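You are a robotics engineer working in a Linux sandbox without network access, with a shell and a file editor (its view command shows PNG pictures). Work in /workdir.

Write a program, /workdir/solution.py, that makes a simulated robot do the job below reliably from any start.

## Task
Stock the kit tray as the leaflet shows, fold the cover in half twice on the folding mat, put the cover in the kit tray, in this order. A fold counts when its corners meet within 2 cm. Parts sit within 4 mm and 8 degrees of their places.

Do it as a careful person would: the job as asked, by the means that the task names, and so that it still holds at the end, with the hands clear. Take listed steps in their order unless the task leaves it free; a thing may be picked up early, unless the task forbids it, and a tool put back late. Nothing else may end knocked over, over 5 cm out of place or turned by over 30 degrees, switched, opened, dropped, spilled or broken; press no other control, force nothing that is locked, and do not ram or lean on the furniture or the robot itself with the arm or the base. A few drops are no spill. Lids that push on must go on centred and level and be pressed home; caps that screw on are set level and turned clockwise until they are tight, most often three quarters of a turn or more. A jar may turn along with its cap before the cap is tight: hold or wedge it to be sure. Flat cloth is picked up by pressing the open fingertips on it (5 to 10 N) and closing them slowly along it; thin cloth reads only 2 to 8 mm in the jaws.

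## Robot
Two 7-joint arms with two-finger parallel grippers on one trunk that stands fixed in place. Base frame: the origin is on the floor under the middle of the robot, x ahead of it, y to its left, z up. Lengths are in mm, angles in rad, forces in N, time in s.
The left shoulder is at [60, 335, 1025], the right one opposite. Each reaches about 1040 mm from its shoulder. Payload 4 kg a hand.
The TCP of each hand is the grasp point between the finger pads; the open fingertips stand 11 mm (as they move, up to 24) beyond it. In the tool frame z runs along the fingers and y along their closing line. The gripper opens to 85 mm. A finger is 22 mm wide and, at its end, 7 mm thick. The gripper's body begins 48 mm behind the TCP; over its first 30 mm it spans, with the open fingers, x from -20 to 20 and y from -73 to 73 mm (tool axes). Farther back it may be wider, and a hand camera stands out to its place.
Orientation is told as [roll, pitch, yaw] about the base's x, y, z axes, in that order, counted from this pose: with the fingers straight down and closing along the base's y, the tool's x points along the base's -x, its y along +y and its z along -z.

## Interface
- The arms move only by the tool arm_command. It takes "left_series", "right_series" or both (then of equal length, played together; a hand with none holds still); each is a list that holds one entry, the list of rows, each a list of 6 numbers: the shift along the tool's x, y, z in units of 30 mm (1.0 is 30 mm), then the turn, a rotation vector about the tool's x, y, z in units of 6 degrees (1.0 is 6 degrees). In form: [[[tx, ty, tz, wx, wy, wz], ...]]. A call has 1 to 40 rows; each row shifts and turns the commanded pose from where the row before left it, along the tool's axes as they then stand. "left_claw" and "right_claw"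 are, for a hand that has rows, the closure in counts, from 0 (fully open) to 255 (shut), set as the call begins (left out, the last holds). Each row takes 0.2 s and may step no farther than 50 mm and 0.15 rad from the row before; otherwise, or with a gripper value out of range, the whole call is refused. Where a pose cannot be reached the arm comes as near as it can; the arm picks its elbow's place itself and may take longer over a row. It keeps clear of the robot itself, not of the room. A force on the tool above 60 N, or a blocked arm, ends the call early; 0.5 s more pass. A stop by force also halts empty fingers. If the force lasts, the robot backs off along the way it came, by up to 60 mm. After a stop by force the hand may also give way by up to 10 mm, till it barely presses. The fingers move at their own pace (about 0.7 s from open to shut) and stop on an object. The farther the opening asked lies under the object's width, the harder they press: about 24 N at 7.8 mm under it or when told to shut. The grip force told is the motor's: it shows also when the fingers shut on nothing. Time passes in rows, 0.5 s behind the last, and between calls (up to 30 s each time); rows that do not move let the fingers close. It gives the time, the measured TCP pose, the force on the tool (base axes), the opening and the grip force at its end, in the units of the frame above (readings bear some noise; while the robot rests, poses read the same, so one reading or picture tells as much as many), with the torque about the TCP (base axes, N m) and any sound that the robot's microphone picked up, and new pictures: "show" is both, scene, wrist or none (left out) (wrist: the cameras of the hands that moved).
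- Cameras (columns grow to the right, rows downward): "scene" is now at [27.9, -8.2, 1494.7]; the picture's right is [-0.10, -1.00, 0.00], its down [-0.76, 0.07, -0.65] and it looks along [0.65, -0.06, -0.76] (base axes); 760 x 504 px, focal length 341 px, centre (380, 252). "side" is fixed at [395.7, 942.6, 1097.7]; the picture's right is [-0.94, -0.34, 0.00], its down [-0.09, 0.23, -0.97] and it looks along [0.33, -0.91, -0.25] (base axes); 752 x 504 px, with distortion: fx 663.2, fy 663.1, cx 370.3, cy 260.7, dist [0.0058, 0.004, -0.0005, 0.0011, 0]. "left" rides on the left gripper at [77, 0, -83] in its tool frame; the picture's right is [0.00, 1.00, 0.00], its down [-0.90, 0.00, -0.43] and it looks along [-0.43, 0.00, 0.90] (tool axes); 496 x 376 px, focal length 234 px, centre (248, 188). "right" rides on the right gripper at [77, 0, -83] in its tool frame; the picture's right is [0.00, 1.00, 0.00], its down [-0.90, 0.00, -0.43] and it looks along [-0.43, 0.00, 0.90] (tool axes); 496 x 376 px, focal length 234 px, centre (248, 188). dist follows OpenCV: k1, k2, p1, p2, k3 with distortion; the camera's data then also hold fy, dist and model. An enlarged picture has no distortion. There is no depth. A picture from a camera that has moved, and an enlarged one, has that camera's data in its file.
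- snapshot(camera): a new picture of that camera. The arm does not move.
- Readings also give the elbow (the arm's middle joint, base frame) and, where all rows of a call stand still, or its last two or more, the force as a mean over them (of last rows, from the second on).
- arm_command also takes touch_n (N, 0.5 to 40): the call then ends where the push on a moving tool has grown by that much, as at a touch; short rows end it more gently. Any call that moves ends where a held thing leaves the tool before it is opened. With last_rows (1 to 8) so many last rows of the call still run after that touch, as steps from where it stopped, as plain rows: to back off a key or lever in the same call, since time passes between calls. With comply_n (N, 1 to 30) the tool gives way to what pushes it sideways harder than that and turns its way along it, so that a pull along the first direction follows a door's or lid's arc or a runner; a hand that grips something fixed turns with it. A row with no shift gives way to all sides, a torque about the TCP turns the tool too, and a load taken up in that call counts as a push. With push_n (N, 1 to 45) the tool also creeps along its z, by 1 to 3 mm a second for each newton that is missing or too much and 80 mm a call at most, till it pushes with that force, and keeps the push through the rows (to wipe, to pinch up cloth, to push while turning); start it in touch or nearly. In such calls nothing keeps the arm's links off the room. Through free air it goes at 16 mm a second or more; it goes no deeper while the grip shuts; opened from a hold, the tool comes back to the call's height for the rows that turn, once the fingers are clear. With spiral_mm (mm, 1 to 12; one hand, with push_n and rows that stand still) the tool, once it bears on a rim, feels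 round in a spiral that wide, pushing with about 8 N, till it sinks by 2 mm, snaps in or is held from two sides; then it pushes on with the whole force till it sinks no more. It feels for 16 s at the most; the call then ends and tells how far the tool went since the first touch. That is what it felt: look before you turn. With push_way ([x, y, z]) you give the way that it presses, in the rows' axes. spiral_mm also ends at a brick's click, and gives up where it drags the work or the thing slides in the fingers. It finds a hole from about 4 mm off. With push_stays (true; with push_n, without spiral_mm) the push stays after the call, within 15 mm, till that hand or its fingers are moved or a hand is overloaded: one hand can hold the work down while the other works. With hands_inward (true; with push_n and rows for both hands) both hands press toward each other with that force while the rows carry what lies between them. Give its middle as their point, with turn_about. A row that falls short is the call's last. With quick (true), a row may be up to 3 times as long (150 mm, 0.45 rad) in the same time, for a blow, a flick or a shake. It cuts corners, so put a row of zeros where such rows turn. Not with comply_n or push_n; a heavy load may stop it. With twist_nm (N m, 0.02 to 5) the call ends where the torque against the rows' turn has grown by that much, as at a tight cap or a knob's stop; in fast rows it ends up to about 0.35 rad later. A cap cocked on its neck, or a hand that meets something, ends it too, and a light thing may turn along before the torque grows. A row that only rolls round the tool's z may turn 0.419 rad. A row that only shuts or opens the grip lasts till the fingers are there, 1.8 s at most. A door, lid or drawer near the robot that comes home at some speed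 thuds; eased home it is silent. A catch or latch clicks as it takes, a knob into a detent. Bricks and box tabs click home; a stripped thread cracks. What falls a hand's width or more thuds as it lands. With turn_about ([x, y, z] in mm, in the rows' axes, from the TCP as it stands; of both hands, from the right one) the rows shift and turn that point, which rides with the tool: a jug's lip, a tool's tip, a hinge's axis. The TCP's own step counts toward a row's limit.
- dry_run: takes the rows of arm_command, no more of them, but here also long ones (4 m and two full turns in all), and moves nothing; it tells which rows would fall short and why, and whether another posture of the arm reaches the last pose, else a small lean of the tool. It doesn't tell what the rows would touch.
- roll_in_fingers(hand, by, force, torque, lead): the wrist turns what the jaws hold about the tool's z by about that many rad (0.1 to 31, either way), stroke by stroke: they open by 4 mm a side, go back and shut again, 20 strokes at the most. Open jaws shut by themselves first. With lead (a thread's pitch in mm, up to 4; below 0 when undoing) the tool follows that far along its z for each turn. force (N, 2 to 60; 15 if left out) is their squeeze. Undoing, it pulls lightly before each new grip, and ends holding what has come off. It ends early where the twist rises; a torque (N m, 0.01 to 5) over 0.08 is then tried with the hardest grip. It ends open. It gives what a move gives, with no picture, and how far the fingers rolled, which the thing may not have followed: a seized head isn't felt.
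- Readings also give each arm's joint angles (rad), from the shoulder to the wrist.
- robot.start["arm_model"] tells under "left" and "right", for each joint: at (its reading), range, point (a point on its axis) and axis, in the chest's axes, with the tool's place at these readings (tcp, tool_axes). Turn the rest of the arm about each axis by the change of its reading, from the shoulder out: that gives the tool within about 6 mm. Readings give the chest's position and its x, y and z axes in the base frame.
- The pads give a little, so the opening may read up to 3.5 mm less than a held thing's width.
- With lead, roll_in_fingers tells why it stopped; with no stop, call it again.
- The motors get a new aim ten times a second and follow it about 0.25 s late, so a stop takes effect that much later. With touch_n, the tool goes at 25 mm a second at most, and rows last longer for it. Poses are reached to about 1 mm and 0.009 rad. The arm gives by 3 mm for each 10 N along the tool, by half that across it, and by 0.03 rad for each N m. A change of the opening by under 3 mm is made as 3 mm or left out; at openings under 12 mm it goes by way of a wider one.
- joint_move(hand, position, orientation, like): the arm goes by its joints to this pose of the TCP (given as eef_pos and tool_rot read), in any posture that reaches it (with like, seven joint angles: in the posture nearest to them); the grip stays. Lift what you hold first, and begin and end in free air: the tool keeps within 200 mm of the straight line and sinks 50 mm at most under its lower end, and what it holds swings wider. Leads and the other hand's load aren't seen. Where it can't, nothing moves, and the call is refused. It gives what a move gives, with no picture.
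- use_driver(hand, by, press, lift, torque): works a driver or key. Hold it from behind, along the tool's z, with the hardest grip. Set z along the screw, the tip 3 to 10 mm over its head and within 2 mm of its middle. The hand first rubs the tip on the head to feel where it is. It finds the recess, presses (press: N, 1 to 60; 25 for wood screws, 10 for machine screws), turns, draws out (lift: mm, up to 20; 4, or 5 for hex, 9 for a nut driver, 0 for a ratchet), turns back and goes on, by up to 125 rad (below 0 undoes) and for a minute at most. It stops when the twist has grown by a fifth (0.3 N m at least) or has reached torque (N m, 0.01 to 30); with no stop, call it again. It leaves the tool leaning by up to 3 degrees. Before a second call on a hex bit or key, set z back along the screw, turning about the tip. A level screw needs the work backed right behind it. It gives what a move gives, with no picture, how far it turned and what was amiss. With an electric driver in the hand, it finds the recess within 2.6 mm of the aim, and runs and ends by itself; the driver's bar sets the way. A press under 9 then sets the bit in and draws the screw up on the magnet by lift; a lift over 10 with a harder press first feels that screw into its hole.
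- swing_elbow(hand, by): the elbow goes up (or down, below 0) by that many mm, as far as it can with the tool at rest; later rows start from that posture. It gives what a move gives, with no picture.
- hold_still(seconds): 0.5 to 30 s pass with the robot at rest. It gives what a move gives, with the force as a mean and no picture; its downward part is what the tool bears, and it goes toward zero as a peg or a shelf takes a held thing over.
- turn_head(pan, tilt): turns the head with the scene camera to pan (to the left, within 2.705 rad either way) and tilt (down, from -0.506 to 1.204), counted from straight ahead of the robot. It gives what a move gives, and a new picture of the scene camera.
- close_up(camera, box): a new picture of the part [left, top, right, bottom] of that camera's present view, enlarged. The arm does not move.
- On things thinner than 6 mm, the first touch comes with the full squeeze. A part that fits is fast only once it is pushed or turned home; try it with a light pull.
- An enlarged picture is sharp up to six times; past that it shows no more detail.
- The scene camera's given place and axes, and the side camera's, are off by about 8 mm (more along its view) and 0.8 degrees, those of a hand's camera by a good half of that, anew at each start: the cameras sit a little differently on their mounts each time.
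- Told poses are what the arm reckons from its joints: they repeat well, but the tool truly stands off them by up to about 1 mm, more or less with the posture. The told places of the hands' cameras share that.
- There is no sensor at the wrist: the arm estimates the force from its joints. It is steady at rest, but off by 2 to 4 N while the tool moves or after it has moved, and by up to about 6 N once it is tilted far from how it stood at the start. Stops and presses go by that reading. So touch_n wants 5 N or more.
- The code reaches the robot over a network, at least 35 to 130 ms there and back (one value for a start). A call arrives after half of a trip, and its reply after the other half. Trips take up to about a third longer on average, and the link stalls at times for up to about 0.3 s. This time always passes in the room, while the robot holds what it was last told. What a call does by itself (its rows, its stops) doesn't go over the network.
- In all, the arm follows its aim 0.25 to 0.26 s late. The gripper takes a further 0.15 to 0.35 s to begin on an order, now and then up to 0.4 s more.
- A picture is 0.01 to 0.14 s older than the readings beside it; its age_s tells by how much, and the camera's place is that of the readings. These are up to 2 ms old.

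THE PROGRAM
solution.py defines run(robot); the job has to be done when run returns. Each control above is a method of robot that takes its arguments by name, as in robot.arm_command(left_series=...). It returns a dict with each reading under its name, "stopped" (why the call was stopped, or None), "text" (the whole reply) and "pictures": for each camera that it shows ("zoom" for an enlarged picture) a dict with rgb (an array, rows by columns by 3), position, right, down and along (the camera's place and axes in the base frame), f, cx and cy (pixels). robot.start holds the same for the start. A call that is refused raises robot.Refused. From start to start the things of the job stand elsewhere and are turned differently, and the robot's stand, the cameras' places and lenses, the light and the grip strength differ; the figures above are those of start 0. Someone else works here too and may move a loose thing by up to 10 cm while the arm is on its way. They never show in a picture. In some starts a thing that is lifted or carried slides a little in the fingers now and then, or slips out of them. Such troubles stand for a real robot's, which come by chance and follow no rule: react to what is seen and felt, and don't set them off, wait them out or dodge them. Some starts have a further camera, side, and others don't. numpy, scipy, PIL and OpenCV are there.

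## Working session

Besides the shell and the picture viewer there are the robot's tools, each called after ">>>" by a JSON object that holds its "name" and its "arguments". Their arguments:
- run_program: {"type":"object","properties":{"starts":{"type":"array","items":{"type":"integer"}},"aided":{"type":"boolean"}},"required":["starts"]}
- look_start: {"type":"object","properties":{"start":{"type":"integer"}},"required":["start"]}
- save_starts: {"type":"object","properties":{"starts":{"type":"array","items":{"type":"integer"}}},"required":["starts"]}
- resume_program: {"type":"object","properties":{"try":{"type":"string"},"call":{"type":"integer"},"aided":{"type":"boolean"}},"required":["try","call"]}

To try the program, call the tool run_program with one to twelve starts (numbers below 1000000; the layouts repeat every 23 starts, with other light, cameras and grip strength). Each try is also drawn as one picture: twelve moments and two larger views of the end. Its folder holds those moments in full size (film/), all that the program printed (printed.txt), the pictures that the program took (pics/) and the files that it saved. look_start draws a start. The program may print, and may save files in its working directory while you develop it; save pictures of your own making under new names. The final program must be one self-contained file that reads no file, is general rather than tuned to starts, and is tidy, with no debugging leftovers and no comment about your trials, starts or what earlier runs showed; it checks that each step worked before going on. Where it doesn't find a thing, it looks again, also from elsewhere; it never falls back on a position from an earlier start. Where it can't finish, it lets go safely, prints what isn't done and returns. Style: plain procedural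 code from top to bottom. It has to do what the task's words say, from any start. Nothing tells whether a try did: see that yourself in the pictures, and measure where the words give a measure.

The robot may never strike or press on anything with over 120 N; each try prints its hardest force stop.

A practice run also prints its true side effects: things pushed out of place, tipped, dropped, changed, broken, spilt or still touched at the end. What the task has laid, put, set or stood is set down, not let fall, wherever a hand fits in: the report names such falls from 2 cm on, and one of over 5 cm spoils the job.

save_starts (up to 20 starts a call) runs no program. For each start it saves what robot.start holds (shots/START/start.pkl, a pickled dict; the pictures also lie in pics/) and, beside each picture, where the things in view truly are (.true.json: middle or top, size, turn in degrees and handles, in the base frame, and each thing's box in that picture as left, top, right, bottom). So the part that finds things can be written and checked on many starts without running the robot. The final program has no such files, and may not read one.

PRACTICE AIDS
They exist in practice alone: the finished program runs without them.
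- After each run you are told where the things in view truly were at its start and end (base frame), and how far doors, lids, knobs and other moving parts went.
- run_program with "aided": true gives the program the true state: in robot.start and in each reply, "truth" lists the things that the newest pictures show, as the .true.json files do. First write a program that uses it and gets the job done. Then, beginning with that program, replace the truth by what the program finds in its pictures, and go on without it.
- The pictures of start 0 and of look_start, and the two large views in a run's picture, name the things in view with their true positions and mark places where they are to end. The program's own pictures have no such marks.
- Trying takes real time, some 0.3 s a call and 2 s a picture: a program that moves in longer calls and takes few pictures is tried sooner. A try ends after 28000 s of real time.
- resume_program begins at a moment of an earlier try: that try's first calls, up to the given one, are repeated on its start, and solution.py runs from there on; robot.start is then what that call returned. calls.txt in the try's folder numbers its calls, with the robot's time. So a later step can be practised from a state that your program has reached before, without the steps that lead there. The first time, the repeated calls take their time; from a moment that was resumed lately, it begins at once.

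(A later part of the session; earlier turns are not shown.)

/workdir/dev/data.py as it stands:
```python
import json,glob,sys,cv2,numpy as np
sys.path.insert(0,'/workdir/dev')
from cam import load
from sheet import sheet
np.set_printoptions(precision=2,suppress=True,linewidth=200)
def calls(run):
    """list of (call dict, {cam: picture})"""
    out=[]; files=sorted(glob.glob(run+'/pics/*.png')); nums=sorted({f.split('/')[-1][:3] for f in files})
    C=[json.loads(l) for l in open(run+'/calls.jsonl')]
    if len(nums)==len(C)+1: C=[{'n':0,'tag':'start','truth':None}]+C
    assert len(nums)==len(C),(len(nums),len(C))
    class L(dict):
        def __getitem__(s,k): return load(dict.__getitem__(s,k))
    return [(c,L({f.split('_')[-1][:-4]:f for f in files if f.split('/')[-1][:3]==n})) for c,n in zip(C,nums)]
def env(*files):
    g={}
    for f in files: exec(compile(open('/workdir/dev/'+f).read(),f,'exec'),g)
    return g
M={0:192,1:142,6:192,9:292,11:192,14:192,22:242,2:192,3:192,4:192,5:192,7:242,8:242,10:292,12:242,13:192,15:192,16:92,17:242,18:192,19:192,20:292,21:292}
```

```bash
cd /workdir; for d in runs/053_* runs/054_*; do echo "== $d"; grep -E "^C (delta|corners|halves|again|grip|accepted|not done)" $d/log.txt | cut -c1-170; done | head -330
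```

```text
== runs/053_start125
C halves [4, 4]
C delta laid 0 roll 0.60 lead -0 cw w2.3 658,261 6,-3,8 -2,-4,12 -2,-19,15 gap 24
C corners [ -0.63 -16.31] [[4.0, -2.0]] way [ 4.7 14.3] est 15.1
C delta seen cw w36.5 658,261 6,-3,8 -2,-4,12 -2,-19,15 gap 24
C delta top pinch 3.2 cw w36.5 659,261 6,-5,9 -3,-8,12 4,-44,23 gap 50
C corners [ 8.04 -2.15] [[3.0, -3.0]] way [-4.7 -0.5] est 4.7
C delta seen cw w36.5 658,261 5,-1,7 -6,-4,9 4,-7,16 gap 18
C delta pinched cw w7.2 658,261 5,-2,7 -6,-4,9 2,-14,16 gap 21
C delta end cw w85.3 716,-143 1,-3,7 -8,-4,11 -6,-22,11 gap 25
C corners [  7.04 -16.46] [[16.0, -1.0], [8.0, -9.0]] way [ 4.58 11.05] est 17.3
C delta seen cw w85.3 716,-143 1,-3,7 -8,-4,11 -6,-22,11 gap 25
C delta top pinch 2.0 cw w2.0 716,-143 3,-5,9 -10,-11,9 3,-45,20 gap 49
C corners [19.19 -3.94] [[14.0, -2.0], [5.0, -11.0]] way [-9.35 -2.61] est 15.9
C delta seen cw w85.3 716,-143 2,-3,8 -10,-8,9 3,-9,14 gap 17
C again
C halves [9, 10]
C delta laid 0 roll 0.60 lead -0 acw w2.3 655,244 5,17,-4 15,3,10 4,7,19 gap 25
C corners [ 11.33 -10.61] [[7.0, -2.0], [2.0, -19.0]] way [-6.66  0.11] est 18.4
C delta seen acw w36.5 655,244 5,17,-4 15,4,10 4,7,20 gap 26
C again
C halves [5, 4]
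C delta laid 0 roll 0.60 lead 13 acw w2.3 658,247 13,15,-2 3,1,10 3,7,13 gap 21
C delta laid 1 roll 0.90 lead -15 acw w2.3 665,250 13,15,1 -7,-7,9 -9,-4,12 gap 31
C delta laid 2 roll 0.38 lead -0 acw w2.3 660,244 11,15,-2 2,6,9 1,9,12 gap 19
C corners [ 0.36 -2.47] [[13.0, 1.0]] way [12.3  3.9] est 12.9
C delta seen acw w36.5 660,244 11,15,-2 2,6,9 1,9,12 gap 19
C delta pinched acw w3.2 659,239 11,15,-1 3,4,11 -3,-1,11 gap 24
C delta end acw w85.3 724,-158 7,13,0 0,-1,11 -6,-5,12 gap 25
C corners [  3.51 -13.02] [[21.0, -0.0], [14.0, -11.0]] way [13.7   7.12] est 21.5
C delta seen acw w85.3 724,-158 7,13,0 0,-1,11 -6,-5,12 gap 25
C delta top pinch 2.3 acw w2.3 724,-158 7,12,0 0,-2,11 -6,-30,9 gap 45
C corners [  3.82 -20.18] [[20.0, -2.0], [12.0, -13.0]] way [12.13 12.85] est 24.3
C delta seen acw w85.3 724,-158 7,13,0 0,0,11 -2,-9,14 gap 28
C delta top pinch 3.2 acw w3.2 724,-158 7,13,0 0,0,11 -1,-18,12 gap 34
C corners [23.84  7.  ] [[20.0, 0.0], [8.0, -18.0]] way [-10.3  -15.74] est 29.5
C delta seen acw w84.7 724,-158 7,13,-2 0,1,11 7,16,8 gap 19
C again
C halves [5, 5]
C delta laid 0 roll 0.60 lead 0 acw w3.5 659,239 18,9,-4 -2,13,-4 4,15,5 gap 21
C corners [13.83 -9.51] [[9.0, -9.0], [2.0, -26.0]] way [-8.2  -7.97] est 19.9
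C delta seen acw w36.5 659,239 18,9,-4 -2,13,-4 4,15,5 gap 21
C again
C halves [7, 4]
C delta laid 0 roll 0.60 lead -0 cw w2.3 660,260 0,-2,9 -10,-4,7 -8,-15,7 gap 18
C corners [ -0.36 -18.35] [[10.0, -2.0], [-0.0, -9.0]] way [ 5.3  12.83] est 19.3
C delta seen cw w36.5 660,260 0,-2,9 -10,-4,7 -8,-15,7 gap 18
C delta top pinch 2.0 cw w36.5 660,260 0,-3,10 -10,-5,9 -10,-35,2 gap 36
C corners [ 0.34 -3.41] [[1.0, -5.0]] way [ 0.5 -1.9] est 2.0
C delta seen cw w36.5 660,260 -1,-1,8 -10,-3,6 -8,0,7 gap 12
C delta pinched cw w4.3 660,257 -1,-1,7 -11,-3,6 -9,-2,7 gap 13
C delta end cw w85.3 738,-139 -1,-2,8 -11,-4,5 -11,-7,6 gap 14
C corners [ 4.29 -8.76] [[16.0, -2.0], [7.0, -7.0]] way [6.93 4.15] est 13.3
C delta seen cw w85.3 738,-139 -1,-2,8 -11,-4,5 -11,-7,6 gap 14
== runs/053_start126
C again
C not done the cover could not be spread out
== runs/053_start127
C halves [5, 4]
C delta laid 0 roll 0.60 lead -0 cw w2.3 670,209 7,5,1 -4,-3,4 -7,-20,7 gap 29
C corners [ -3.17 -24.1 ] [[3.0, -7.0]] way [ 6.5 16.7] est 17.9
C delta seen cw w36.5 670,210 7,4,1 -4,-3,4 -7,-20,7 gap 28
C delta top pinch 4.2 cw w36.5 670,209 7,4,1 -4,-9,-4 -4,-37,13 gap 44
C corners [ -6.09 -33.01] [[4.0, -7.0], [-2.0, -14.0]] way [ 7.37 22.25] est 27.8
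C delta seen cw w36.5 670,210 7,4,2 -5,-7,-2 -10,-31,11 gap 40
C delta top pinch 2.7 cw w36.5 670,209 7,4,1 -3,-8,-4 4,-36,15 gap 42
C corners [ 8.35 -7.12] [[4.0, -6.0], [-2.0, -13.0]] way [-7.05 -2.23] est 11.6
C delta seen cw w36.5 670,210 6,4,1 -5,-7,-1 3,-1,16 gap 20
C delta pinched cw w3.0 669,207 7,4,1 -5,-6,-1 -3,-15,7 gap 22
C delta end cw w84.7 735,-196 3,3,2 -10,-1,-3 -13,-16,4 gap 25
C corners [  2.98 -18.43] [[6.0, -8.0]] way [ 2.9 10.5] est 10.9
C delta seen cw w84.7 735,-196 3,3,2 -10,-1,-3 -13,-16,4 gap 25
== runs/053_start128
C halves [6, 6]
C delta laid 0 roll 0.60 lead -10 acw w2.4 682,145 7,16,0 -4,0,3 -3,3,4 gap 20
C delta laid 1 roll 0.22 lead 11 acw w2.4 676,138 7,15,0 5,12,3 7,15,4 gap 17
C corners [7.88 0.05] [[1.0, -16.0]] way [ -7.   -16.05] est 17.5
C delta seen acw w36.5 676,138 7,15,0 5,12,3 7,15,4 gap 17
C delta top pinch 1.9 acw w36.5 676,138 8,15,0 6,11,4 17,3,6 gap 18
C corners [ -0.43 -15.51] [[10.0, -1.0]] way [10.1 14.7] est 17.8
C delta seen acw w36.5 676,138 7,15,0 5,13,3 0,-2,4 gap 19
C delta top pinch 1.9 acw w36.5 676,138 8,15,0 5,12,4 13,-12,5 gap 28
C corners [ 6.52 -1.53] [[9.0, -1.0], [2.0, -15.0]] way [-0.85 -6.29] est 15.9
C delta seen acw w36.5 676,138 7,15,0 5,14,2 5,12,4 gap 17
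C again
C halves [4, 4]
C delta laid 0 roll 0.60 lead -13 acw w2.4 697,146 11,12,1 -10,-1,2 -9,4,2 gap 25
C delta laid 1 roll 0.13 lead 0 acw w2.4 692,138 11,14,0 -5,13,2 -4,17,2 gap 18
C corners [-2.45  2.19] [[-1.0, -2.0]] way [ 1.1 -4.3] est 4.4
C delta seen acw w36.5 692,138 11,14,0 -5,13,2 -4,16,2 gap 18
C delta pinched acw w6.1 692,134 11,14,0 -5,12,3 -6,12,4 gap 18
C delta end acw w85.1 728,-249 8,12,2 -9,7,3 -11,4,4 gap 21
C corners [0.37 1.58] [[4.0, -4.0]] way [ 3.3 -5.7] est 6.6
C delta seen acw w85.1 728,-249 8,12,2 -9,7,3 -11,4,4 gap 21
== runs/053_start129
C halves [2, 3]
C delta laid 0 roll 0.60 lead -13 acw w2.4 688,145 12,17,1 -4,3,0 -8,4,5 gap 24
C delta laid 1 roll 0.14 lead -0 acw w2.4 684,136 11,17,1 4,16,1 1,18,6 gap 20
C corners [1.53 0.27] [[3.0, -4.0]] way [ 1.7 -4.1] est 4.4
C delta seen acw w36.3 684,137 11,16,1 4,15,1 1,17,6 gap 19
C delta end acw w85.2 683,130 11,17,1 4,13,1 1,15,5 gap 20
C delta end acw w84.9 683,130 11,17,2 4,13,1 1,13,5 gap 20
C delta pinched acw w6.9 683,129 11,17,1 4,14,1 1,13,6 gap 20
C delta end acw w85.2 713,-274 6,17,1 -1,14,1 -4,8,5 gap 18
C corners [ 0.75 -6.32] [[5.0, -4.0]] way [3.9 2.3] est 4.5
C delta seen acw w85.2 713,-274 6,17,1 -1,14,1 -4,8,5 gap 18
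== runs/053_start130
C halves [4, 3]
C delta laid 0 roll 0.60 lead -0 cw w2.3 719,164 10,-4,8 -27,-6,6 -31,-22,6 gap 45
C again
C halves [3, 4]
C delta laid 0 roll 0.60 lead -0 cw w2.3 693,163 5,-1,4 -10,-7,1 -9,-26,8 gap 29
C corners [  3.02 -13.95] [[13.0, -0.0], [3.0, -8.0]] way [4.61 9.69] est 16.6
C delta seen cw w36.4 693,163 5,-1,4 -10,-7,1 -9,-26,8 gap 29
C delta top pinch 2.3 cw w36.4 693,163 7,-2,6 -8,-7,2 4,-39,17 gap 43
C corners [ 10.07 -11.58] [[13.0, -0.0], [3.0, -7.0]] way [-2.16  7.93] est 12.9
C delta seen cw w36.4 693,163 5,-1,4 -10,-6,2 -3,-24,13 gap 27
C delta pinched cw w6.8 692,162 6,-1,5 -9,-6,3 -3,-24,12 gap 27
C delta end cw w85.1 718,-248 3,-2,4 -11,-5,3 -6,-26,10 gap 28
C corners [  8.87 -15.67] [[7.0, -6.0]] way [-2.1  9.5] est 9.7
C delta seen cw w85.1 718,-248 3,-2,4 -11,-5,3 -6,-26,10 gap 28
== runs/053_start131
C halves [4, 26]
C again
C halves [4, 3]
C delta laid 0 roll 0.60 lead -0 acw w2.4 685,42 9,19,-7 1,6,0 -1,8,2 gap 22
C corners [  1.98 -11.88] [[12.0, -3.0]] way [10.1  9.1] est 13.6
C delta seen acw w36.5 685,42 9,19,-7 1,6,0 -1,8,2 gap 22
C delta pinched acw w3.2 685,41 9,19,-6 1,5,0 -1,-5,3 gap 28
C delta end acw w84.8 728,-353 7,17,-5 -1,3,2 -7,-11,4 gap 33
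C corners [  2.07 -31.45] [[17.0, -7.0], [11.0, -21.0]] way [11.97 17.15] est 28.7
C delta seen acw w84.8 728,-353 7,17,-5 -1,3,2 -7,-11,4 gap 33
C again
C halves [3, 15]
C again
C halves [4, 1]
C delta laid 0 roll 0.60 lead 0 cw w2.4 693,60 -4,-1,7 4,-19,1 -2,-20,15 gap 25
C corners [  2.5  -30.44] [[4.0, -5.0]] way [ 1.7 25.1] est 25.2
C delta seen cw w36.5 693,60 -4,-1,7 4,-19,1 -2,-20,15 gap 25
C delta top pinch 2.7 cw w36.5 693,60 -1,-3,14 1,-25,0 -1,-38,4 gap 38
C corners [6.57 4.53] [[16.0, 9.0], [4.0, -5.0]] way [ 3.27 -2.67] est 18.7
C delta seen cw w36.5 693,60 -3,0,7 7,8,-3 6,12,12 gap 18
C again
C halves [14, 5]
C again
C halves [3, 13]
C again
C halves [3, 3]
C delta laid 0 roll 0.60 lead 28 acw w4.1 706,65 -2,0,4 -25,-32,-4 -19,-17,-5 gap 41
C delta laid 1 roll 1.32 lead -0 acw w4.1 722,76 -2,0,4 -41,-48,-10 -44,-48,-9 gap 66
C not done the cover's corners could not be made to meet
== runs/053_start132
C not done the coil could not be put into the tray
== runs/053_start133
C halves [4, 3]
C delta laid 0 roll 0.60 lead 0 cw w2.4 697,163 2,0,2 -12,-5,3 -13,-21,19 gap 31
C corners [  0.29 -18.88] [[13.0, -1.0], [2.0, -6.0]] way [ 7.   15.73] est 22.1
C delta seen cw w36.3 697,163 2,0,2 -11,-4,2 -13,-20,19 gap 30
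C delta top pinch 2.0 cw w36.3 697,163 2,0,2 -11,-4,4 -12,-32,18 gap 39
C corners [ 8.73 -2.75] [[2.0, -3.0]] way [-6.3 -0.1] est 6.3
C delta seen cw w36.3 697,163 2,0,2 -10,-2,0 -4,-2,23 gap 24
C delta end cw w85.1 696,161 2,1,2 -10,-1,0 -7,-10,22 gap 25
C delta pinched cw w4.4 696,161 2,1,2 -10,-1,0 -7,-14,22 gap 27
C delta end cw w85.1 722,-251 1,0,2 -10,-1,0 -10,-20,21 gap 31
C corners [  6.17 -18.79] [[5.0, -1.0]] way [-0.7 17.7] est 17.7
C delta seen cw w85.1 722,-251 1,0,2 -10,-1,0 -10,-20,21 gap 31
C delta top pinch 2.0 cw w2.0 722,-251 1,-1,2 -9,-1,0 -5,-33,20 gap 39
C corners [  7.93 -13.33] [[6.0, 2.0]] way [-1.5 15.3] est 15.4
C delta seen cw w85.1 722,-250 1,-1,2 -10,1,0 -8,-15,22 gap 28
C delta top pinch 2.4 cw w2.4 723,-251 0,-1,2 -10,0,0 -4,-21,21 gap 30
C corners [11.72  6.13] [[5.0, 0.0]] way [-6.3 -6.1] est 8.8
C delta seen cw w85.1 723,-251 0,-1,2 -11,1,0 -6,7,23 gap 25
== runs/053_start134
C halves [4, 2]
C delta laid 0 roll 0.60 lead -0 cw w3.2 691,151 -1,0,4 -8,0,4 -8,-14,4 gap 17
C corners [ -4.04 -14.3 ] [[-3.0, -4.0]] way [1.3 9.9] est 10.0
C delta seen cw w36.1 691,151 -1,0,6 -7,1,6 -8,-13,5 gap 16
C delta pinched cw w6.4 691,151 0,-1,8 -6,-3,7 -6,-18,6 gap 20
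C delta end cw w85.1 740,-244 -1,0,6 -6,0,6 -8,-13,6 gap 16
C corners [  0.57 -16.64] [[5.0, -7.0]] way [4.5 9.9] est 10.9
C delta seen cw w85.1 740,-244 -1,0,6 -6,0,6 -8,-13,6 gap 16
== runs/053_start135
C halves [3, 18]
C again
C halves [3, 3]
C delta laid 0 roll 0.60 lead -0 cw w2.4 665,259 3,0,1 -12,-2,2 -13,-15,4 gap 22
C corners [ -3.42 -12.91] [[-0.0, -5.0]] way [3.3 7.5] est 8.2
C delta seen cw w36.3 665,259 3,0,1 -12,-2,2 -13,-15,4 gap 22
C delta pinched cw w7.5 665,259 3,-1,1 -12,-2,3 -13,-15,5 gap 22
C delta end cw w85.2 711,-151 0,2,1 -8,-1,16 -8,-19,17 gap 28
C corners [ 15.51 -19.52] [[23.0, -8.0]] way [ 7.7 11.3] est 13.7
C delta seen cw w85.2 711,-151 0,2,1 -8,-1,16 -8,-19,17 gap 28
C delta top pinch 7.2 cw w7.2 711,-151 0,2,1 -8,-1,14 22,2,10 gap 30
C corners [26.   -5.67] [[21.0, -9.0]] way [-5.1 -3.7] est 6.3
C delta seen cw w85.2 711,-151 0,2,1 -8,0,14 3,3,10 gap 16
== runs/053_start136
C halves [3, 3]
C delta laid 0 roll 0.60 lead -0 acw w2.3 654,244 9,21,-1 0,6,2 -1,8,4 gap 23
C corners [  0.25 -11.85] [[12.0, 0.0]] way [11.7 11.9] est 16.7
C delta seen acw w36.3 654,244 9,21,-1 0,7,2 -1,9,4 gap 23
C delta top pinch 2.3 acw w36.3 656,243 7,22,-4 16,8,3 6,-1,1 gap 24
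C corners [ 9.52 -5.42] [[12.0, -0.0], [5.0, -21.0]] way [-1.35 -5.25] est 21.8
C delta seen acw w36.3 655,243 8,22,-3 21,17,2 6,15,1 gap 27
C again
C halves [4, 3]
C delta laid 0 roll 0.60 lead -13 acw w2.3 653,243 9,16,1 -5,0,1 -8,3,2 gap 21
C delta laid 1 roll 0.15 lead 14 acw w2.3 649,235 8,17,-1 7,17,1 5,20,2 gap 21
C delta laid 2 roll 0.47 lead -10 acw w2.3 658,243 9,17,1 0,5,2 -3,7,3 gap 19
C delta laid 3 roll 0.10 lead 14 acw w2.3 655,236 7,18,-1 7,18,1 5,21,2 gap 22
C corners [ 7.46 -1.94] [[2.0, -23.0]] way [ -5.09 -21.5 ] est 22.1
C delta seen acw w36.3 655,236 7,18,-1 7,18,1 5,21,2 gap 22
C delta top pinch 2.3 acw w36.3 656,236 6,18,0 9,16,4 12,6,6 gap 19
C corners [  0.48 -25.98] [[11.0, -6.0], [3.0, -22.0]] way [ 6.72 11.49] est 22.3
C delta seen acw w36.3 656,237 6,17,0 7,17,4 0,-2,1 gap 20
C again
C halves [3, 4]
C delta laid 0 roll 0.60 lead -16 acw w2.3 664,245 10,17,-2 -9,1,0 -12,4,1 gap 26
C delta laid 1 roll 0.10 lead -0 acw w2.3 657,237 9,19,-2 3,17,-1 2,20,0 gap 21
C corners [2.11 2.77] [[4.0, -1.0]] way [ 1.7 -3.3] est 3.7
C delta seen acw w36.3 657,237 9,19,-2 3,17,-1 2,20,0 gap 21
C delta pinched acw w2.3 656,229 7,20,-2 2,16,-1 -5,9,1 gap 21
C delta end acw w84.6 707,-172 3,18,-1 -2,12,5 -4,10,16 gap 20
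C corners [ 8.94 -7.02] [[15.0, -1.0]] way [6.5 6.1] est 8.9
C delta seen acw w84.6 707,-172 3,18,-1 -2,12,5 -4,10,16 gap 20
== runs/054_start137
C halves [4, 4]
C grip False (0.35, 16)
C delta laid 0 roll 0.35 lead -0 cw w2.3 669,206 1,2,1 2,6,1 3,-5,5 gap 12
C corners [ 3.98 -8.83] [[4.0, -2.0]] way [0.5 7.1] est 7.1
C delta seen cw w36.3 669,206 1,2,1 2,6,1 3,-5,5 gap 12
C delta pinched cw w6.6 668,201 2,2,1 3,5,1 4,-6,5 gap 12
C delta end cw w84.6 716,-200 -1,2,2 1,7,2 -1,-12,4 gap 19
C corners [  2.81 -16.05] [[8.0, -2.0]] way [ 4.7 14.5] est 15.2
C delta seen cw w84.6 716,-200 -1,2,2 1,7,2 -1,-12,4 gap 19
C delta top pinch 3.5 cw w3.5 716,-200 0,2,1 1,5,2 3,-31,5 gap 36
C corners [ 2.52 -7.24] [[6.0, -2.0]] way [3.3 5.1] est 6.1
C delta seen cw w85.0 716,-200 -1,2,2 0,8,2 -1,-4,3 gap 12
C accepted True
C again
C halves [4, 4]
C grip False (0.05, 28)
C delta laid 0 roll 0.05 lead -0 cw w3.1 665,201 3,-3,1 -6,-9,15 1,-22,12 gap 25
C corners [  7.32 -21.77] [[6.0, -2.0]] way [-0.9 19.9] est 19.9
C delta seen cw w36.3 665,201 3,-3,1 -6,-9,15 1,-22,12 gap 25
C delta top pinch 2.7 cw w36.3 665,200 3,-2,1 -6,-7,14 6,-31,10 gap 33
C corners [  8.82 -16.34] [[6.0, -2.0]] way [-2.5 14.3] est 14.5
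C delta seen cw w36.3 665,201 3,-3,1 -6,-7,15 1,-16,13 gap 21
C delta pinched cw w7.0 665,200 3,-2,1 -7,-7,15 0,-20,13 gap 24
C delta end cw w84.6 733,-193 -17,-7,0 -29,-11,1 -28,-52,1 gap 59
C corners [ 10.82 -39.2 ] [[26.0, -7.0]] way [15.3 32.3] est 35.7
C delta seen cw w84.6 733,-193 -17,-7,0 -29,-11,1 -28,-52,1 gap 59
C delta top pinch 2.3 cw w2.3 733,-193 -19,-10,0 -30,-13,1 -20,-59,5 gap 62
C corners [ 23.93 -13.54] [[27.0, -3.0]] way [ 2.9 10.3] est 10.7
C delta seen cw w85.0 732,-193 -18,-10,0 -29,-6,0 -24,-22,9 gap 34
C accepted True
== runs/054_start138
C halves [4, 7]
C grip True (1.45, -0.5)
C delta laid 0 roll 1.45 lead -0 acw w2.4 680,148 5,16,0 3,-8,9 1,-3,13 gap 26
C corners [  2.49 -19.54] [[8.0, -2.0], [2.0, -17.0]] way [2.65 9.84] est 18.3
C delta seen acw w36.4 680,148 6,16,1 3,-8,9 1,-3,13 gap 25
C again
C halves [6, 4]
C grip True (1.45, -0.5)
C delta laid 0 roll 1.45 lead -0 acw w2.8 693,166 26,-3,9 5,-15,15 -10,-24,9 gap 42
C corners [ -2.66 -22.1 ] [[5.0, -1.0]] way [ 7.3 21.1] est 22.3
C delta seen acw w36.0 694,165 26,-3,9 5,-15,14 -10,-23,9 gap 41
C delta top pinch 2.0 acw w36.0 694,163 25,-2,12 4,-16,16 -12,-50,20 gap 61
C corners [ -0.18 -13.6 ] [[5.0, -1.0]] way [ 4.9 12.7] est 13.6
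C delta seen acw w36.0 693,165 26,-4,7 1,-12,13 -7,-16,13 gap 36
C delta pinched acw w2.4 693,163 25,-3,9 2,-16,15 -7,-27,8 gap 40
C delta end acw w85.2 739,-227 23,-4,13 2,-15,16 -11,-40,8 gap 50
C corners [  3.45 -37.59] [[11.0, -1.0]] way [ 7.9 36.3] est 37.1
C delta seen acw w85.2 739,-227 23,-4,13 2,-15,16 -11,-40,8 gap 50
C delta top pinch 3.2 acw w3.2 739,-227 24,-5,13 1,-18,15 -15,-65,5 gap 72
C corners [18.67 -0.98] [[12.0, 0.0]] way [-6.7  1.1] est 6.8
C delta seen acw w85.2 738,-227 26,-3,9 2,-12,14 5,1,14 gap 28
C accepted True
== runs/054_start139
C halves [2, 3]
C grip True (1.45, -0.5)
C delta laid 0 roll 1.45 lead -19 acw w2.4 698,116 0,-1,2 7,-8,14 -10,-29,0 gap 31
C delta laid 1 roll 0.90 lead 18 acw w2.4 691,103 2,0,3 20,14,10 8,4,5 gap 26
C delta laid 2 roll 1.42 lead -18 acw w2.4 704,115 1,0,2 4,-5,15 -12,-26,0 gap 30
C delta laid 3 roll 0.90 lead -16 acw w2.4 704,106 1,-1,2 14,13,11 1,1,4 gap 22
C corners [  1.51 -14.5 ] [[16.0, -5.0]] way [14.5   9.11] est 17.1
C delta seen acw w36.4 704,106 1,-1,2 14,13,11 1,1,5 gap 22
C delta top pinch 3.1 acw w36.4 704,106 2,-1,2 16,10,16 -8,-20,1 gap 41
C corners [  5.85 -11.57] [[17.0, -2.0], [2.0, -16.0]] way [3.47 2.75] est 20.7
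C delta seen acw w36.4 704,106 1,-1,2 15,15,9 5,-2,6 gap 23
== runs/054_start140
C halves [5, 2]
C grip True (1.45, -0.5)
C delta laid 0 roll 1.45 lead -31 acw w4.4 681,140 37,17,4 -11,-11,0 -14,-10,6 gap 58
C delta laid 1 roll 0.55 lead 26 acw w3.6 676,126 34,22,-3 17,39,-5 20,41,4 gap 46
C delta laid 2 roll 1.30 lead -23 acw w3.1 694,147 33,11,5 -12,-6,0 -13,-5,7 gap 49
C delta laid 3 roll 0.63 lead 15 acw w3.1 686,140 38,17,2 9,23,0 9,24,9 gap 42
C corners [ 7.13 -1.9 ] [[-1.0, -27.0]] way [ -7.87 -25.38] est 26.6
C delta seen acw w35.9 687,141 38,17,2 8,23,0 9,25,10 gap 42
C delta top pinch 2.3 acw w35.9 687,141 38,15,4 13,22,1 33,-1,36 gap 49
C corners [ -3.74 -38.92] [[10.0, -7.0], [-1.0, -28.0]] way [ 8.32 21.41] est 34.4
C delta seen acw w35.9 687,141 37,17,3 10,21,1 -5,-13,15 gap 53
== runs/054_start141
C halves [3, 3]
C grip False (0.35, 16)
C delta laid 0 roll 0.35 lead 0 cw w2.3 692,159 1,1,1 -10,-1,-2 -12,-14,9 gap 21
C corners [-0.38 -9.79] [[2.0, -2.0]] way [2.3 7.9] est 8.2
C delta seen cw w36.4 692,159 1,1,1 -10,-1,-2 -12,-14,9 gap 21
C delta end cw w85.1 691,156 1,2,1 -9,0,-2 -11,-16,9 gap 23
C delta pinched cw w2.9 689,148 1,2,1 -9,-1,-2 -11,-17,9 gap 24
C delta end cw w84.8 733,-238 -1,1,2 -9,2,0 -15,-21,6 gap 26
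C corners [ -1.97 -19.76] [[4.0, -3.0]] way [ 5.7 16.7] est 17.6
C delta seen cw w84.8 733,-238 -1,1,2 -9,2,0 -15,-21,6 gap 26
C delta top pinch 2.3 cw w2.3 733,-238 -1,1,2 -9,-3,0 1,-27,7 gap 29
C corners [13.66 -3.85] [[3.0, -5.0]] way [-11.1  -1.5] est 11.2
C delta seen cw w85.1 733,-238 -1,2,2 -10,0,0 1,-2,8 gap 14
C accepted True
C again
C halves [3, 4]
C grip False (0.1, 23)
C delta laid 0 roll 0.10 lead 0 cw w2.3 667,138 138,81,9 176,95,0 3,-3,9 gap 200
== runs/054_start144
C halves [14, 3]
C again
C halves [17, 4]
C again
C halves [6, 4]
C grip False (0.35, 16)
C delta laid 0 roll 0.35 lead 21 cw w3.1 675,141 8,-1,12 16,27,0 13,15,4 gap 31
C delta laid 1 roll 0.96 lead -0 cw w2.9 698,167 -4,-12,8 -13,-11,11 -18,-26,6 gap 32
```

```bash
cd /workdir; for d in runs/054_start14[4-9] runs/054_start15*; do echo "== $d"; grep -E "^C (delta|corners|halves|again|grip|accepted|not done)" $d/log.txt | cut -c1-170; done; cat dev/t_view.py dev/allenv.py
```

```text
== runs/054_start144
C halves [14, 3]
C again
C halves [17, 4]
C again
C halves [6, 4]
C grip False (0.35, 16)
C delta laid 0 roll 0.35 lead 21 cw w3.1 675,141 8,-1,12 16,27,0 13,15,4 gap 31
C delta laid 1 roll 0.96 lead -0 cw w2.9 698,167 -4,-12,8 -13,-11,11 -18,-26,6 gap 32
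C corners [ -1.99 -23.97] [[16.0, -2.0], [6.0, -16.0]] way [12.95 15.16] est 28.7
C delta seen cw w36.0 698,167 -4,-11,8 -12,-11,11 -18,-25,6 gap 31
== runs/054_start145
C halves [3, 2]
C grip False (0.1, 23)
C delta laid 0 roll 0.10 lead -0 cw w10.8 679,206 -4,1,2 -17,-6,-1 -11,-14,19 gap 26
C corners [  7.66 -20.27] [[30.0, -6.0], [3.0, -21.0]] way [9.06 7.11] est 31.4
C delta seen cw w36.4 623,163 -4,3,3 -32,-11,-2 -30,-20,17 gap 40
C again
C halves [4, 2]
C grip False (0.1, 23)
C delta laid 0 roll 0.10 lead -0 cw w10.4 673,206 0,0,2 -12,-5,0 -3,-12,18 gap 22
C corners [  9.61 -22.23] [[27.0, -6.0], [3.0, -17.0]] way [ 5.36 11.09] est 25.7
C delta seen cw w35.6 617,163 0,-1,2 -23,-9,-4 -20,-19,18 gap 33
== runs/054_start147
C halves [4, 4]
C grip True (1.45, -0.5)
C delta laid 0 roll 1.45 lead 12 acw w2.3 647,246 10,13,4 10,12,5 5,9,7 gap 17
C corners [ 8.72 -6.44] [[14.0, -4.0], [3.0, -15.0]] way [-0.38 -2.7 ] est 15.1
C delta seen acw w36.3 647,246 10,13,4 10,12,5 5,8,7 gap 17
C delta pinched acw w7.3 647,246 10,13,5 10,10,6 4,-4,6 gap 18
C delta end acw w85.1 712,-155 7,11,5 9,12,6 0,-17,4 gap 30
C corners [  1.44 -30.44] [[12.0, -8.0], [3.0, -18.0]] way [ 6.15 17.33] est 24.8
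C delta seen acw w85.1 712,-155 7,11,5 9,12,6 0,-17,4 gap 30
C delta top pinch 2.0 acw w2.0 713,-155 6,11,5 8,10,7 -2,-50,5 gap 62
C corners [  5.16 -21.22] [[12.0, -7.0], [4.0, -17.0]] way [2.88 9.15] est 15.9
C delta seen acw w85.1 713,-155 6,12,4 7,12,5 2,-6,5 gap 19
C delta top pinch 2.6 acw w2.6 713,-155 6,12,5 7,12,6 3,-31,11 gap 44
C corners [  6.11 -18.3 ] [[12.0, -8.0], [5.0, -17.0]] way [2.21 5.98] est 12.1
C delta seen acw w85.1 713,-155 6,12,3 7,13,5 2,-2,7 gap 16
C accepted True
C again
C halves [4, 4]
C grip True (1.45, -0.5)
C delta laid 0 roll 1.45 lead 12 acw w2.6 647,247 8,15,0 11,13,2 9,8,3 gap 17
C corners [10.55 -6.96] [[10.0, -2.0], [3.0, -17.0]] way [-4.15 -2.37] est 16.8
C delta seen acw w36.0 647,247 8,16,0 11,13,2 9,8,3 gap 18
== runs/054_start148
C halves [3, 3]
C grip True (1.45, -0.5)
C delta laid 0 roll 1.45 lead 10 acw w3.5 651,247 -5,-6,6 5,11,3 3,10,4 gap 20
C corners [ 6.27 -0.91] [[9.0, -3.0]] way [ 2.5 -2.5] est 3.5
C delta seen acw w36.7 651,247 -4,-6,5 5,12,3 3,11,4 gap 20
C delta pinched acw w3.1 650,244 -3,-5,8 8,12,8 3,1,6 gap 20
C delta end acw w85.0 713,-158 -4,-3,6 8,14,9 3,-3,6 gap 21
C corners [ 12.74 -17.52] [[20.0, -8.0], [9.0, -16.0]] way [1.95 5.59] est 13.9
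C delta seen acw w85.0 713,-158 -4,-3,6 8,14,9 3,-3,6 gap 21
C accepted True
== runs/054_start154
C halves [10, 2]
C grip False (0.1, 23)
C delta laid 0 roll 0.10 lead -0 cw w2.3 693,50 2,1,1 -4,7,10 -4,-9,10 gap 16
C corners [ -0.16 -12.2 ] [[3.0, -6.0]] way [3.3 6.7] est 7.5
C delta seen cw w36.3 693,50 2,1,1 -4,7,10 -4,-9,10 gap 16
C delta pinched cw w6.3 693,46 3,-1,2 -4,5,13 -3,-11,13 gap 17
C delta end cw w84.8 749,-338 -5,-1,0 -10,1,7 -12,-12,8 gap 19
C corners [ 0.52 -3.64] [[2.0, -7.0]] way [ 1.7 -3.3] est 3.7
C delta seen cw w84.8 749,-338 -5,-1,0 -10,1,7 -12,-12,8 gap 19
C accepted True
C again
C halves [17, 26]
C again
== runs/054_start155
C halves [3, 4]
C grip True (1.45, -0.5)
C delta laid 0 roll 1.45 lead -11 acw w2.4 676,197 5,13,1 1,12,3 -8,-3,2 gap 21
C delta laid 1 roll 1.12 lead 17 acw w2.4 674,193 6,15,0 14,24,0 7,16,3 gap 28
C delta laid 2 roll 1.45 lead -17 acw w2.4 690,214 -1,1,2 -2,0,5 -18,-19,0 gap 26
C delta laid 3 roll 0.96 lead -0 acw w2.4 681,205 1,0,2 10,14,1 5,12,3 gap 17
C corners [ 6.21 -3.98] [[3.0, -19.0]] way [ -3.59 -14.85] est 15.3
C delta seen acw w36.5 681,205 1,0,2 11,14,1 5,12,3 gap 18
C delta pinched acw w4.8 681,203 1,0,2 10,13,2 4,7,4 gap 17
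C delta end acw w85.2 730,-195 -3,-2,1 8,8,3 3,4,4 gap 15
C corners [ 6.3  -6.06] [[12.0, -6.0], [3.0, -13.0]] way [ 1.22 -3.49] est 11.5
C delta seen acw w85.2 730,-195 -3,-2,1 8,8,3 3,4,4 gap 15
C accepted True
C again
== runs/054_start158
C halves [4, 3]
C grip True (1.45, -0.5)
C delta laid 0 roll 1.45 lead -0 acw w2.3 651,246 7,19,-6 9,14,-4 5,12,-3 gap 21
C corners [10.99 -5.76] [[15.0, -1.0]] way [4.1 4.3] est 5.9
C delta seen acw w36.4 652,245 7,19,-5 8,14,-3 4,12,-2 gap 21
C delta pinched acw w1.6 653,245 8,18,-2 9,13,-1 2,-1,0 gap 20
C delta end acw w85.1 663,191 7,19,-2 9,14,-1 2,-3,-1 gap 23
C delta pinched acw w2.3 663,190 5,13,-1 7,8,0 1,-11,-3 gap 24
C delta end acw w85.1 721,-145 5,11,2 9,8,5 2,-24,-4 gap 36
C corners [  4.82 -35.82] [[13.0, -8.0], [7.0, -15.0]] way [ 5.49 24.39] est 29.5
C delta seen acw w85.1 721,-145 5,11,2 9,8,5 2,-24,-4 gap 36
C delta top pinch 4.0 acw w4.0 722,-145 5,11,2 8,3,4 3,-43,-5 gap 54
C corners [ 10.78 -36.35] [[14.0, -6.0], [-9.0, -60.0]] way [-8.05  3.11] est 58.2
C delta seen acw w85.1 722,-145 5,11,2 8,5,4 -13,-48,-8 gap 62
C accepted False
C again
C halves [4, 11]
C grip False (0.35, 16)
C delta laid 0 roll 0.35 lead 20 cw w2.3 645,249 33,2,11 10,7,24 16,-1,25 gap 35
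C delta laid 1 roll 0.93 lead -13 cw w2.3 666,267 9,-3,14 -15,-14,3 -17,-37,12 gap 43
C delta laid 2 roll 0.55 lead 0 cw w2.3 655,261 11,0,12 -5,-5,11 -5,-23,16 gap 28
C corners [ -1.15 -22.6 ] [[4.0, -5.0]] way [ 5.3 17.5] est 18.3
C delta seen cw w36.4 655,261 12,0,12 -5,-4,11 -5,-23,16 gap 29
C delta top pinch 4.9 cw w36.4 655,261 14,-3,15 -3,-6,12 8,-46,28 gap 54
C corners [ 17.04 -15.31] [[4.0, -5.0]] way [-12.7   9.9] est 16.1
C delta seen cw w36.4 655,261 12,0,14 -4,-5,11 14,-10,15 gap 23
C delta top pinch 2.9 cw w36.4 655,261 13,0,14 -4,-5,11 29,-10,18 gap 36
C corners [-0.65 -7.96] [[-3.0, -8.0]] way [-2.3  0.3] est 2.3
C delta seen cw w36.4 655,261 7,2,7 -9,-2,4 -4,-5,16 gap 17
C delta pinched cw w3.2 655,260 6,1,6 -10,-4,3 -10,-18,11 gap 25
C delta end cw w85.1 710,-152 5,-1,9 -7,-2,2 -7,-29,19 gap 35
C corners [ 10.99 -22.91] [[16.0, -5.0]] way [ 5.5 18.3] est 19.1
C delta seen cw w85.1 710,-152 5,-1,9 -7,-2,2 -7,-29,19 gap 35
C delta top pinch 2.9 cw w2.9 711,-153 5,0,9 -8,-3,5 20,-15,16 gap 32
C corners [28.86  1.78] [[16.0, -6.0]] way [-12.9  -7.7] est 15.0
C delta seen cw w85.1 711,-153 4,1,10 -8,-1,4 9,7,19 gap 24
C delta top pinch 3.2 cw w3.2 711,-153 4,0,9 -8,-3,5 17,-6,15 gap 27
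C corners [10.42 -8.64] [[16.0, -6.0]] way [5.7 2.7] est 6.3
C delta seen cw w85.1 711,-153 4,1,9 -8,-1,3 -8,-9,20 gap 23
C accepted True
# dataset of packet corner views
from data import *
import re,pickle,ast
def room_of(run):
    txt=open(run+'/log.txt').read()
    i=txt.rfind('ROOM'); s=txt[i+5:]; 
    # parse up to matching brace
    d=0
    for k,ch in enumerate(s):
        d+=ch=='{'; d-=ch=='}'
        if d==0 and k>0: break
    return eval(s[:k+1],{'array':np.array,'np':np,'float32':np.float32})
def views(run):
    C={c['n']:(c,p) for c,p in calls(run)}
    out=[]
    for l in open(run+'/log.txt'):
        m=re.match(r'C view #(\d+) (\w+) (\w+) (\[.*?\]) (\(.*?\)) (\S+) (\S+) (\[.*\])',l)
        if m:
            n=int(m[1]); c,p=C[n]; c0,p0=C[n-1]
            cov=[t for t in (c0['truth'] or [])+(c['truth'] or []) if t['name']=='cover']
            out.append(dict(run=run,n=n,hand=m[3],frame=np.array(eval(m[4])),spot=eval(m[5]),zoom=p['zoom'],full=p0[m[3]],corners=np.array(cov[0]['own_corners'])[eval(m[8])],cover=cov[0]))
    return out
if __name__=='__main__':
    D=[]
    for run in sorted(glob.glob('/workdir/runs/050_*')):
        R=room_of(run)
        for v in views(run): v['room']=R; D.append(v)
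    pickle.dump(D,open('/tmp/views.pkl','wb')); print(len(D)); print(D[0]['cover']); print(D[0]['zoom']['rgb'].shape, D[0]['zoom']['f']); print(D[0]['room'])
from data import *
from t_view import room_of
G=env(*'head.py motion.py dbg.py vision.py survey.py stock.py rescue.py cloth.py fold.py'.split())
G['LOG']=lambda *a: print('   ',*a) if G.get('VERB') else None
globals().update({k:v for k,v in G.items() if not k.startswith('__') and k not in('M','C','P')})
```

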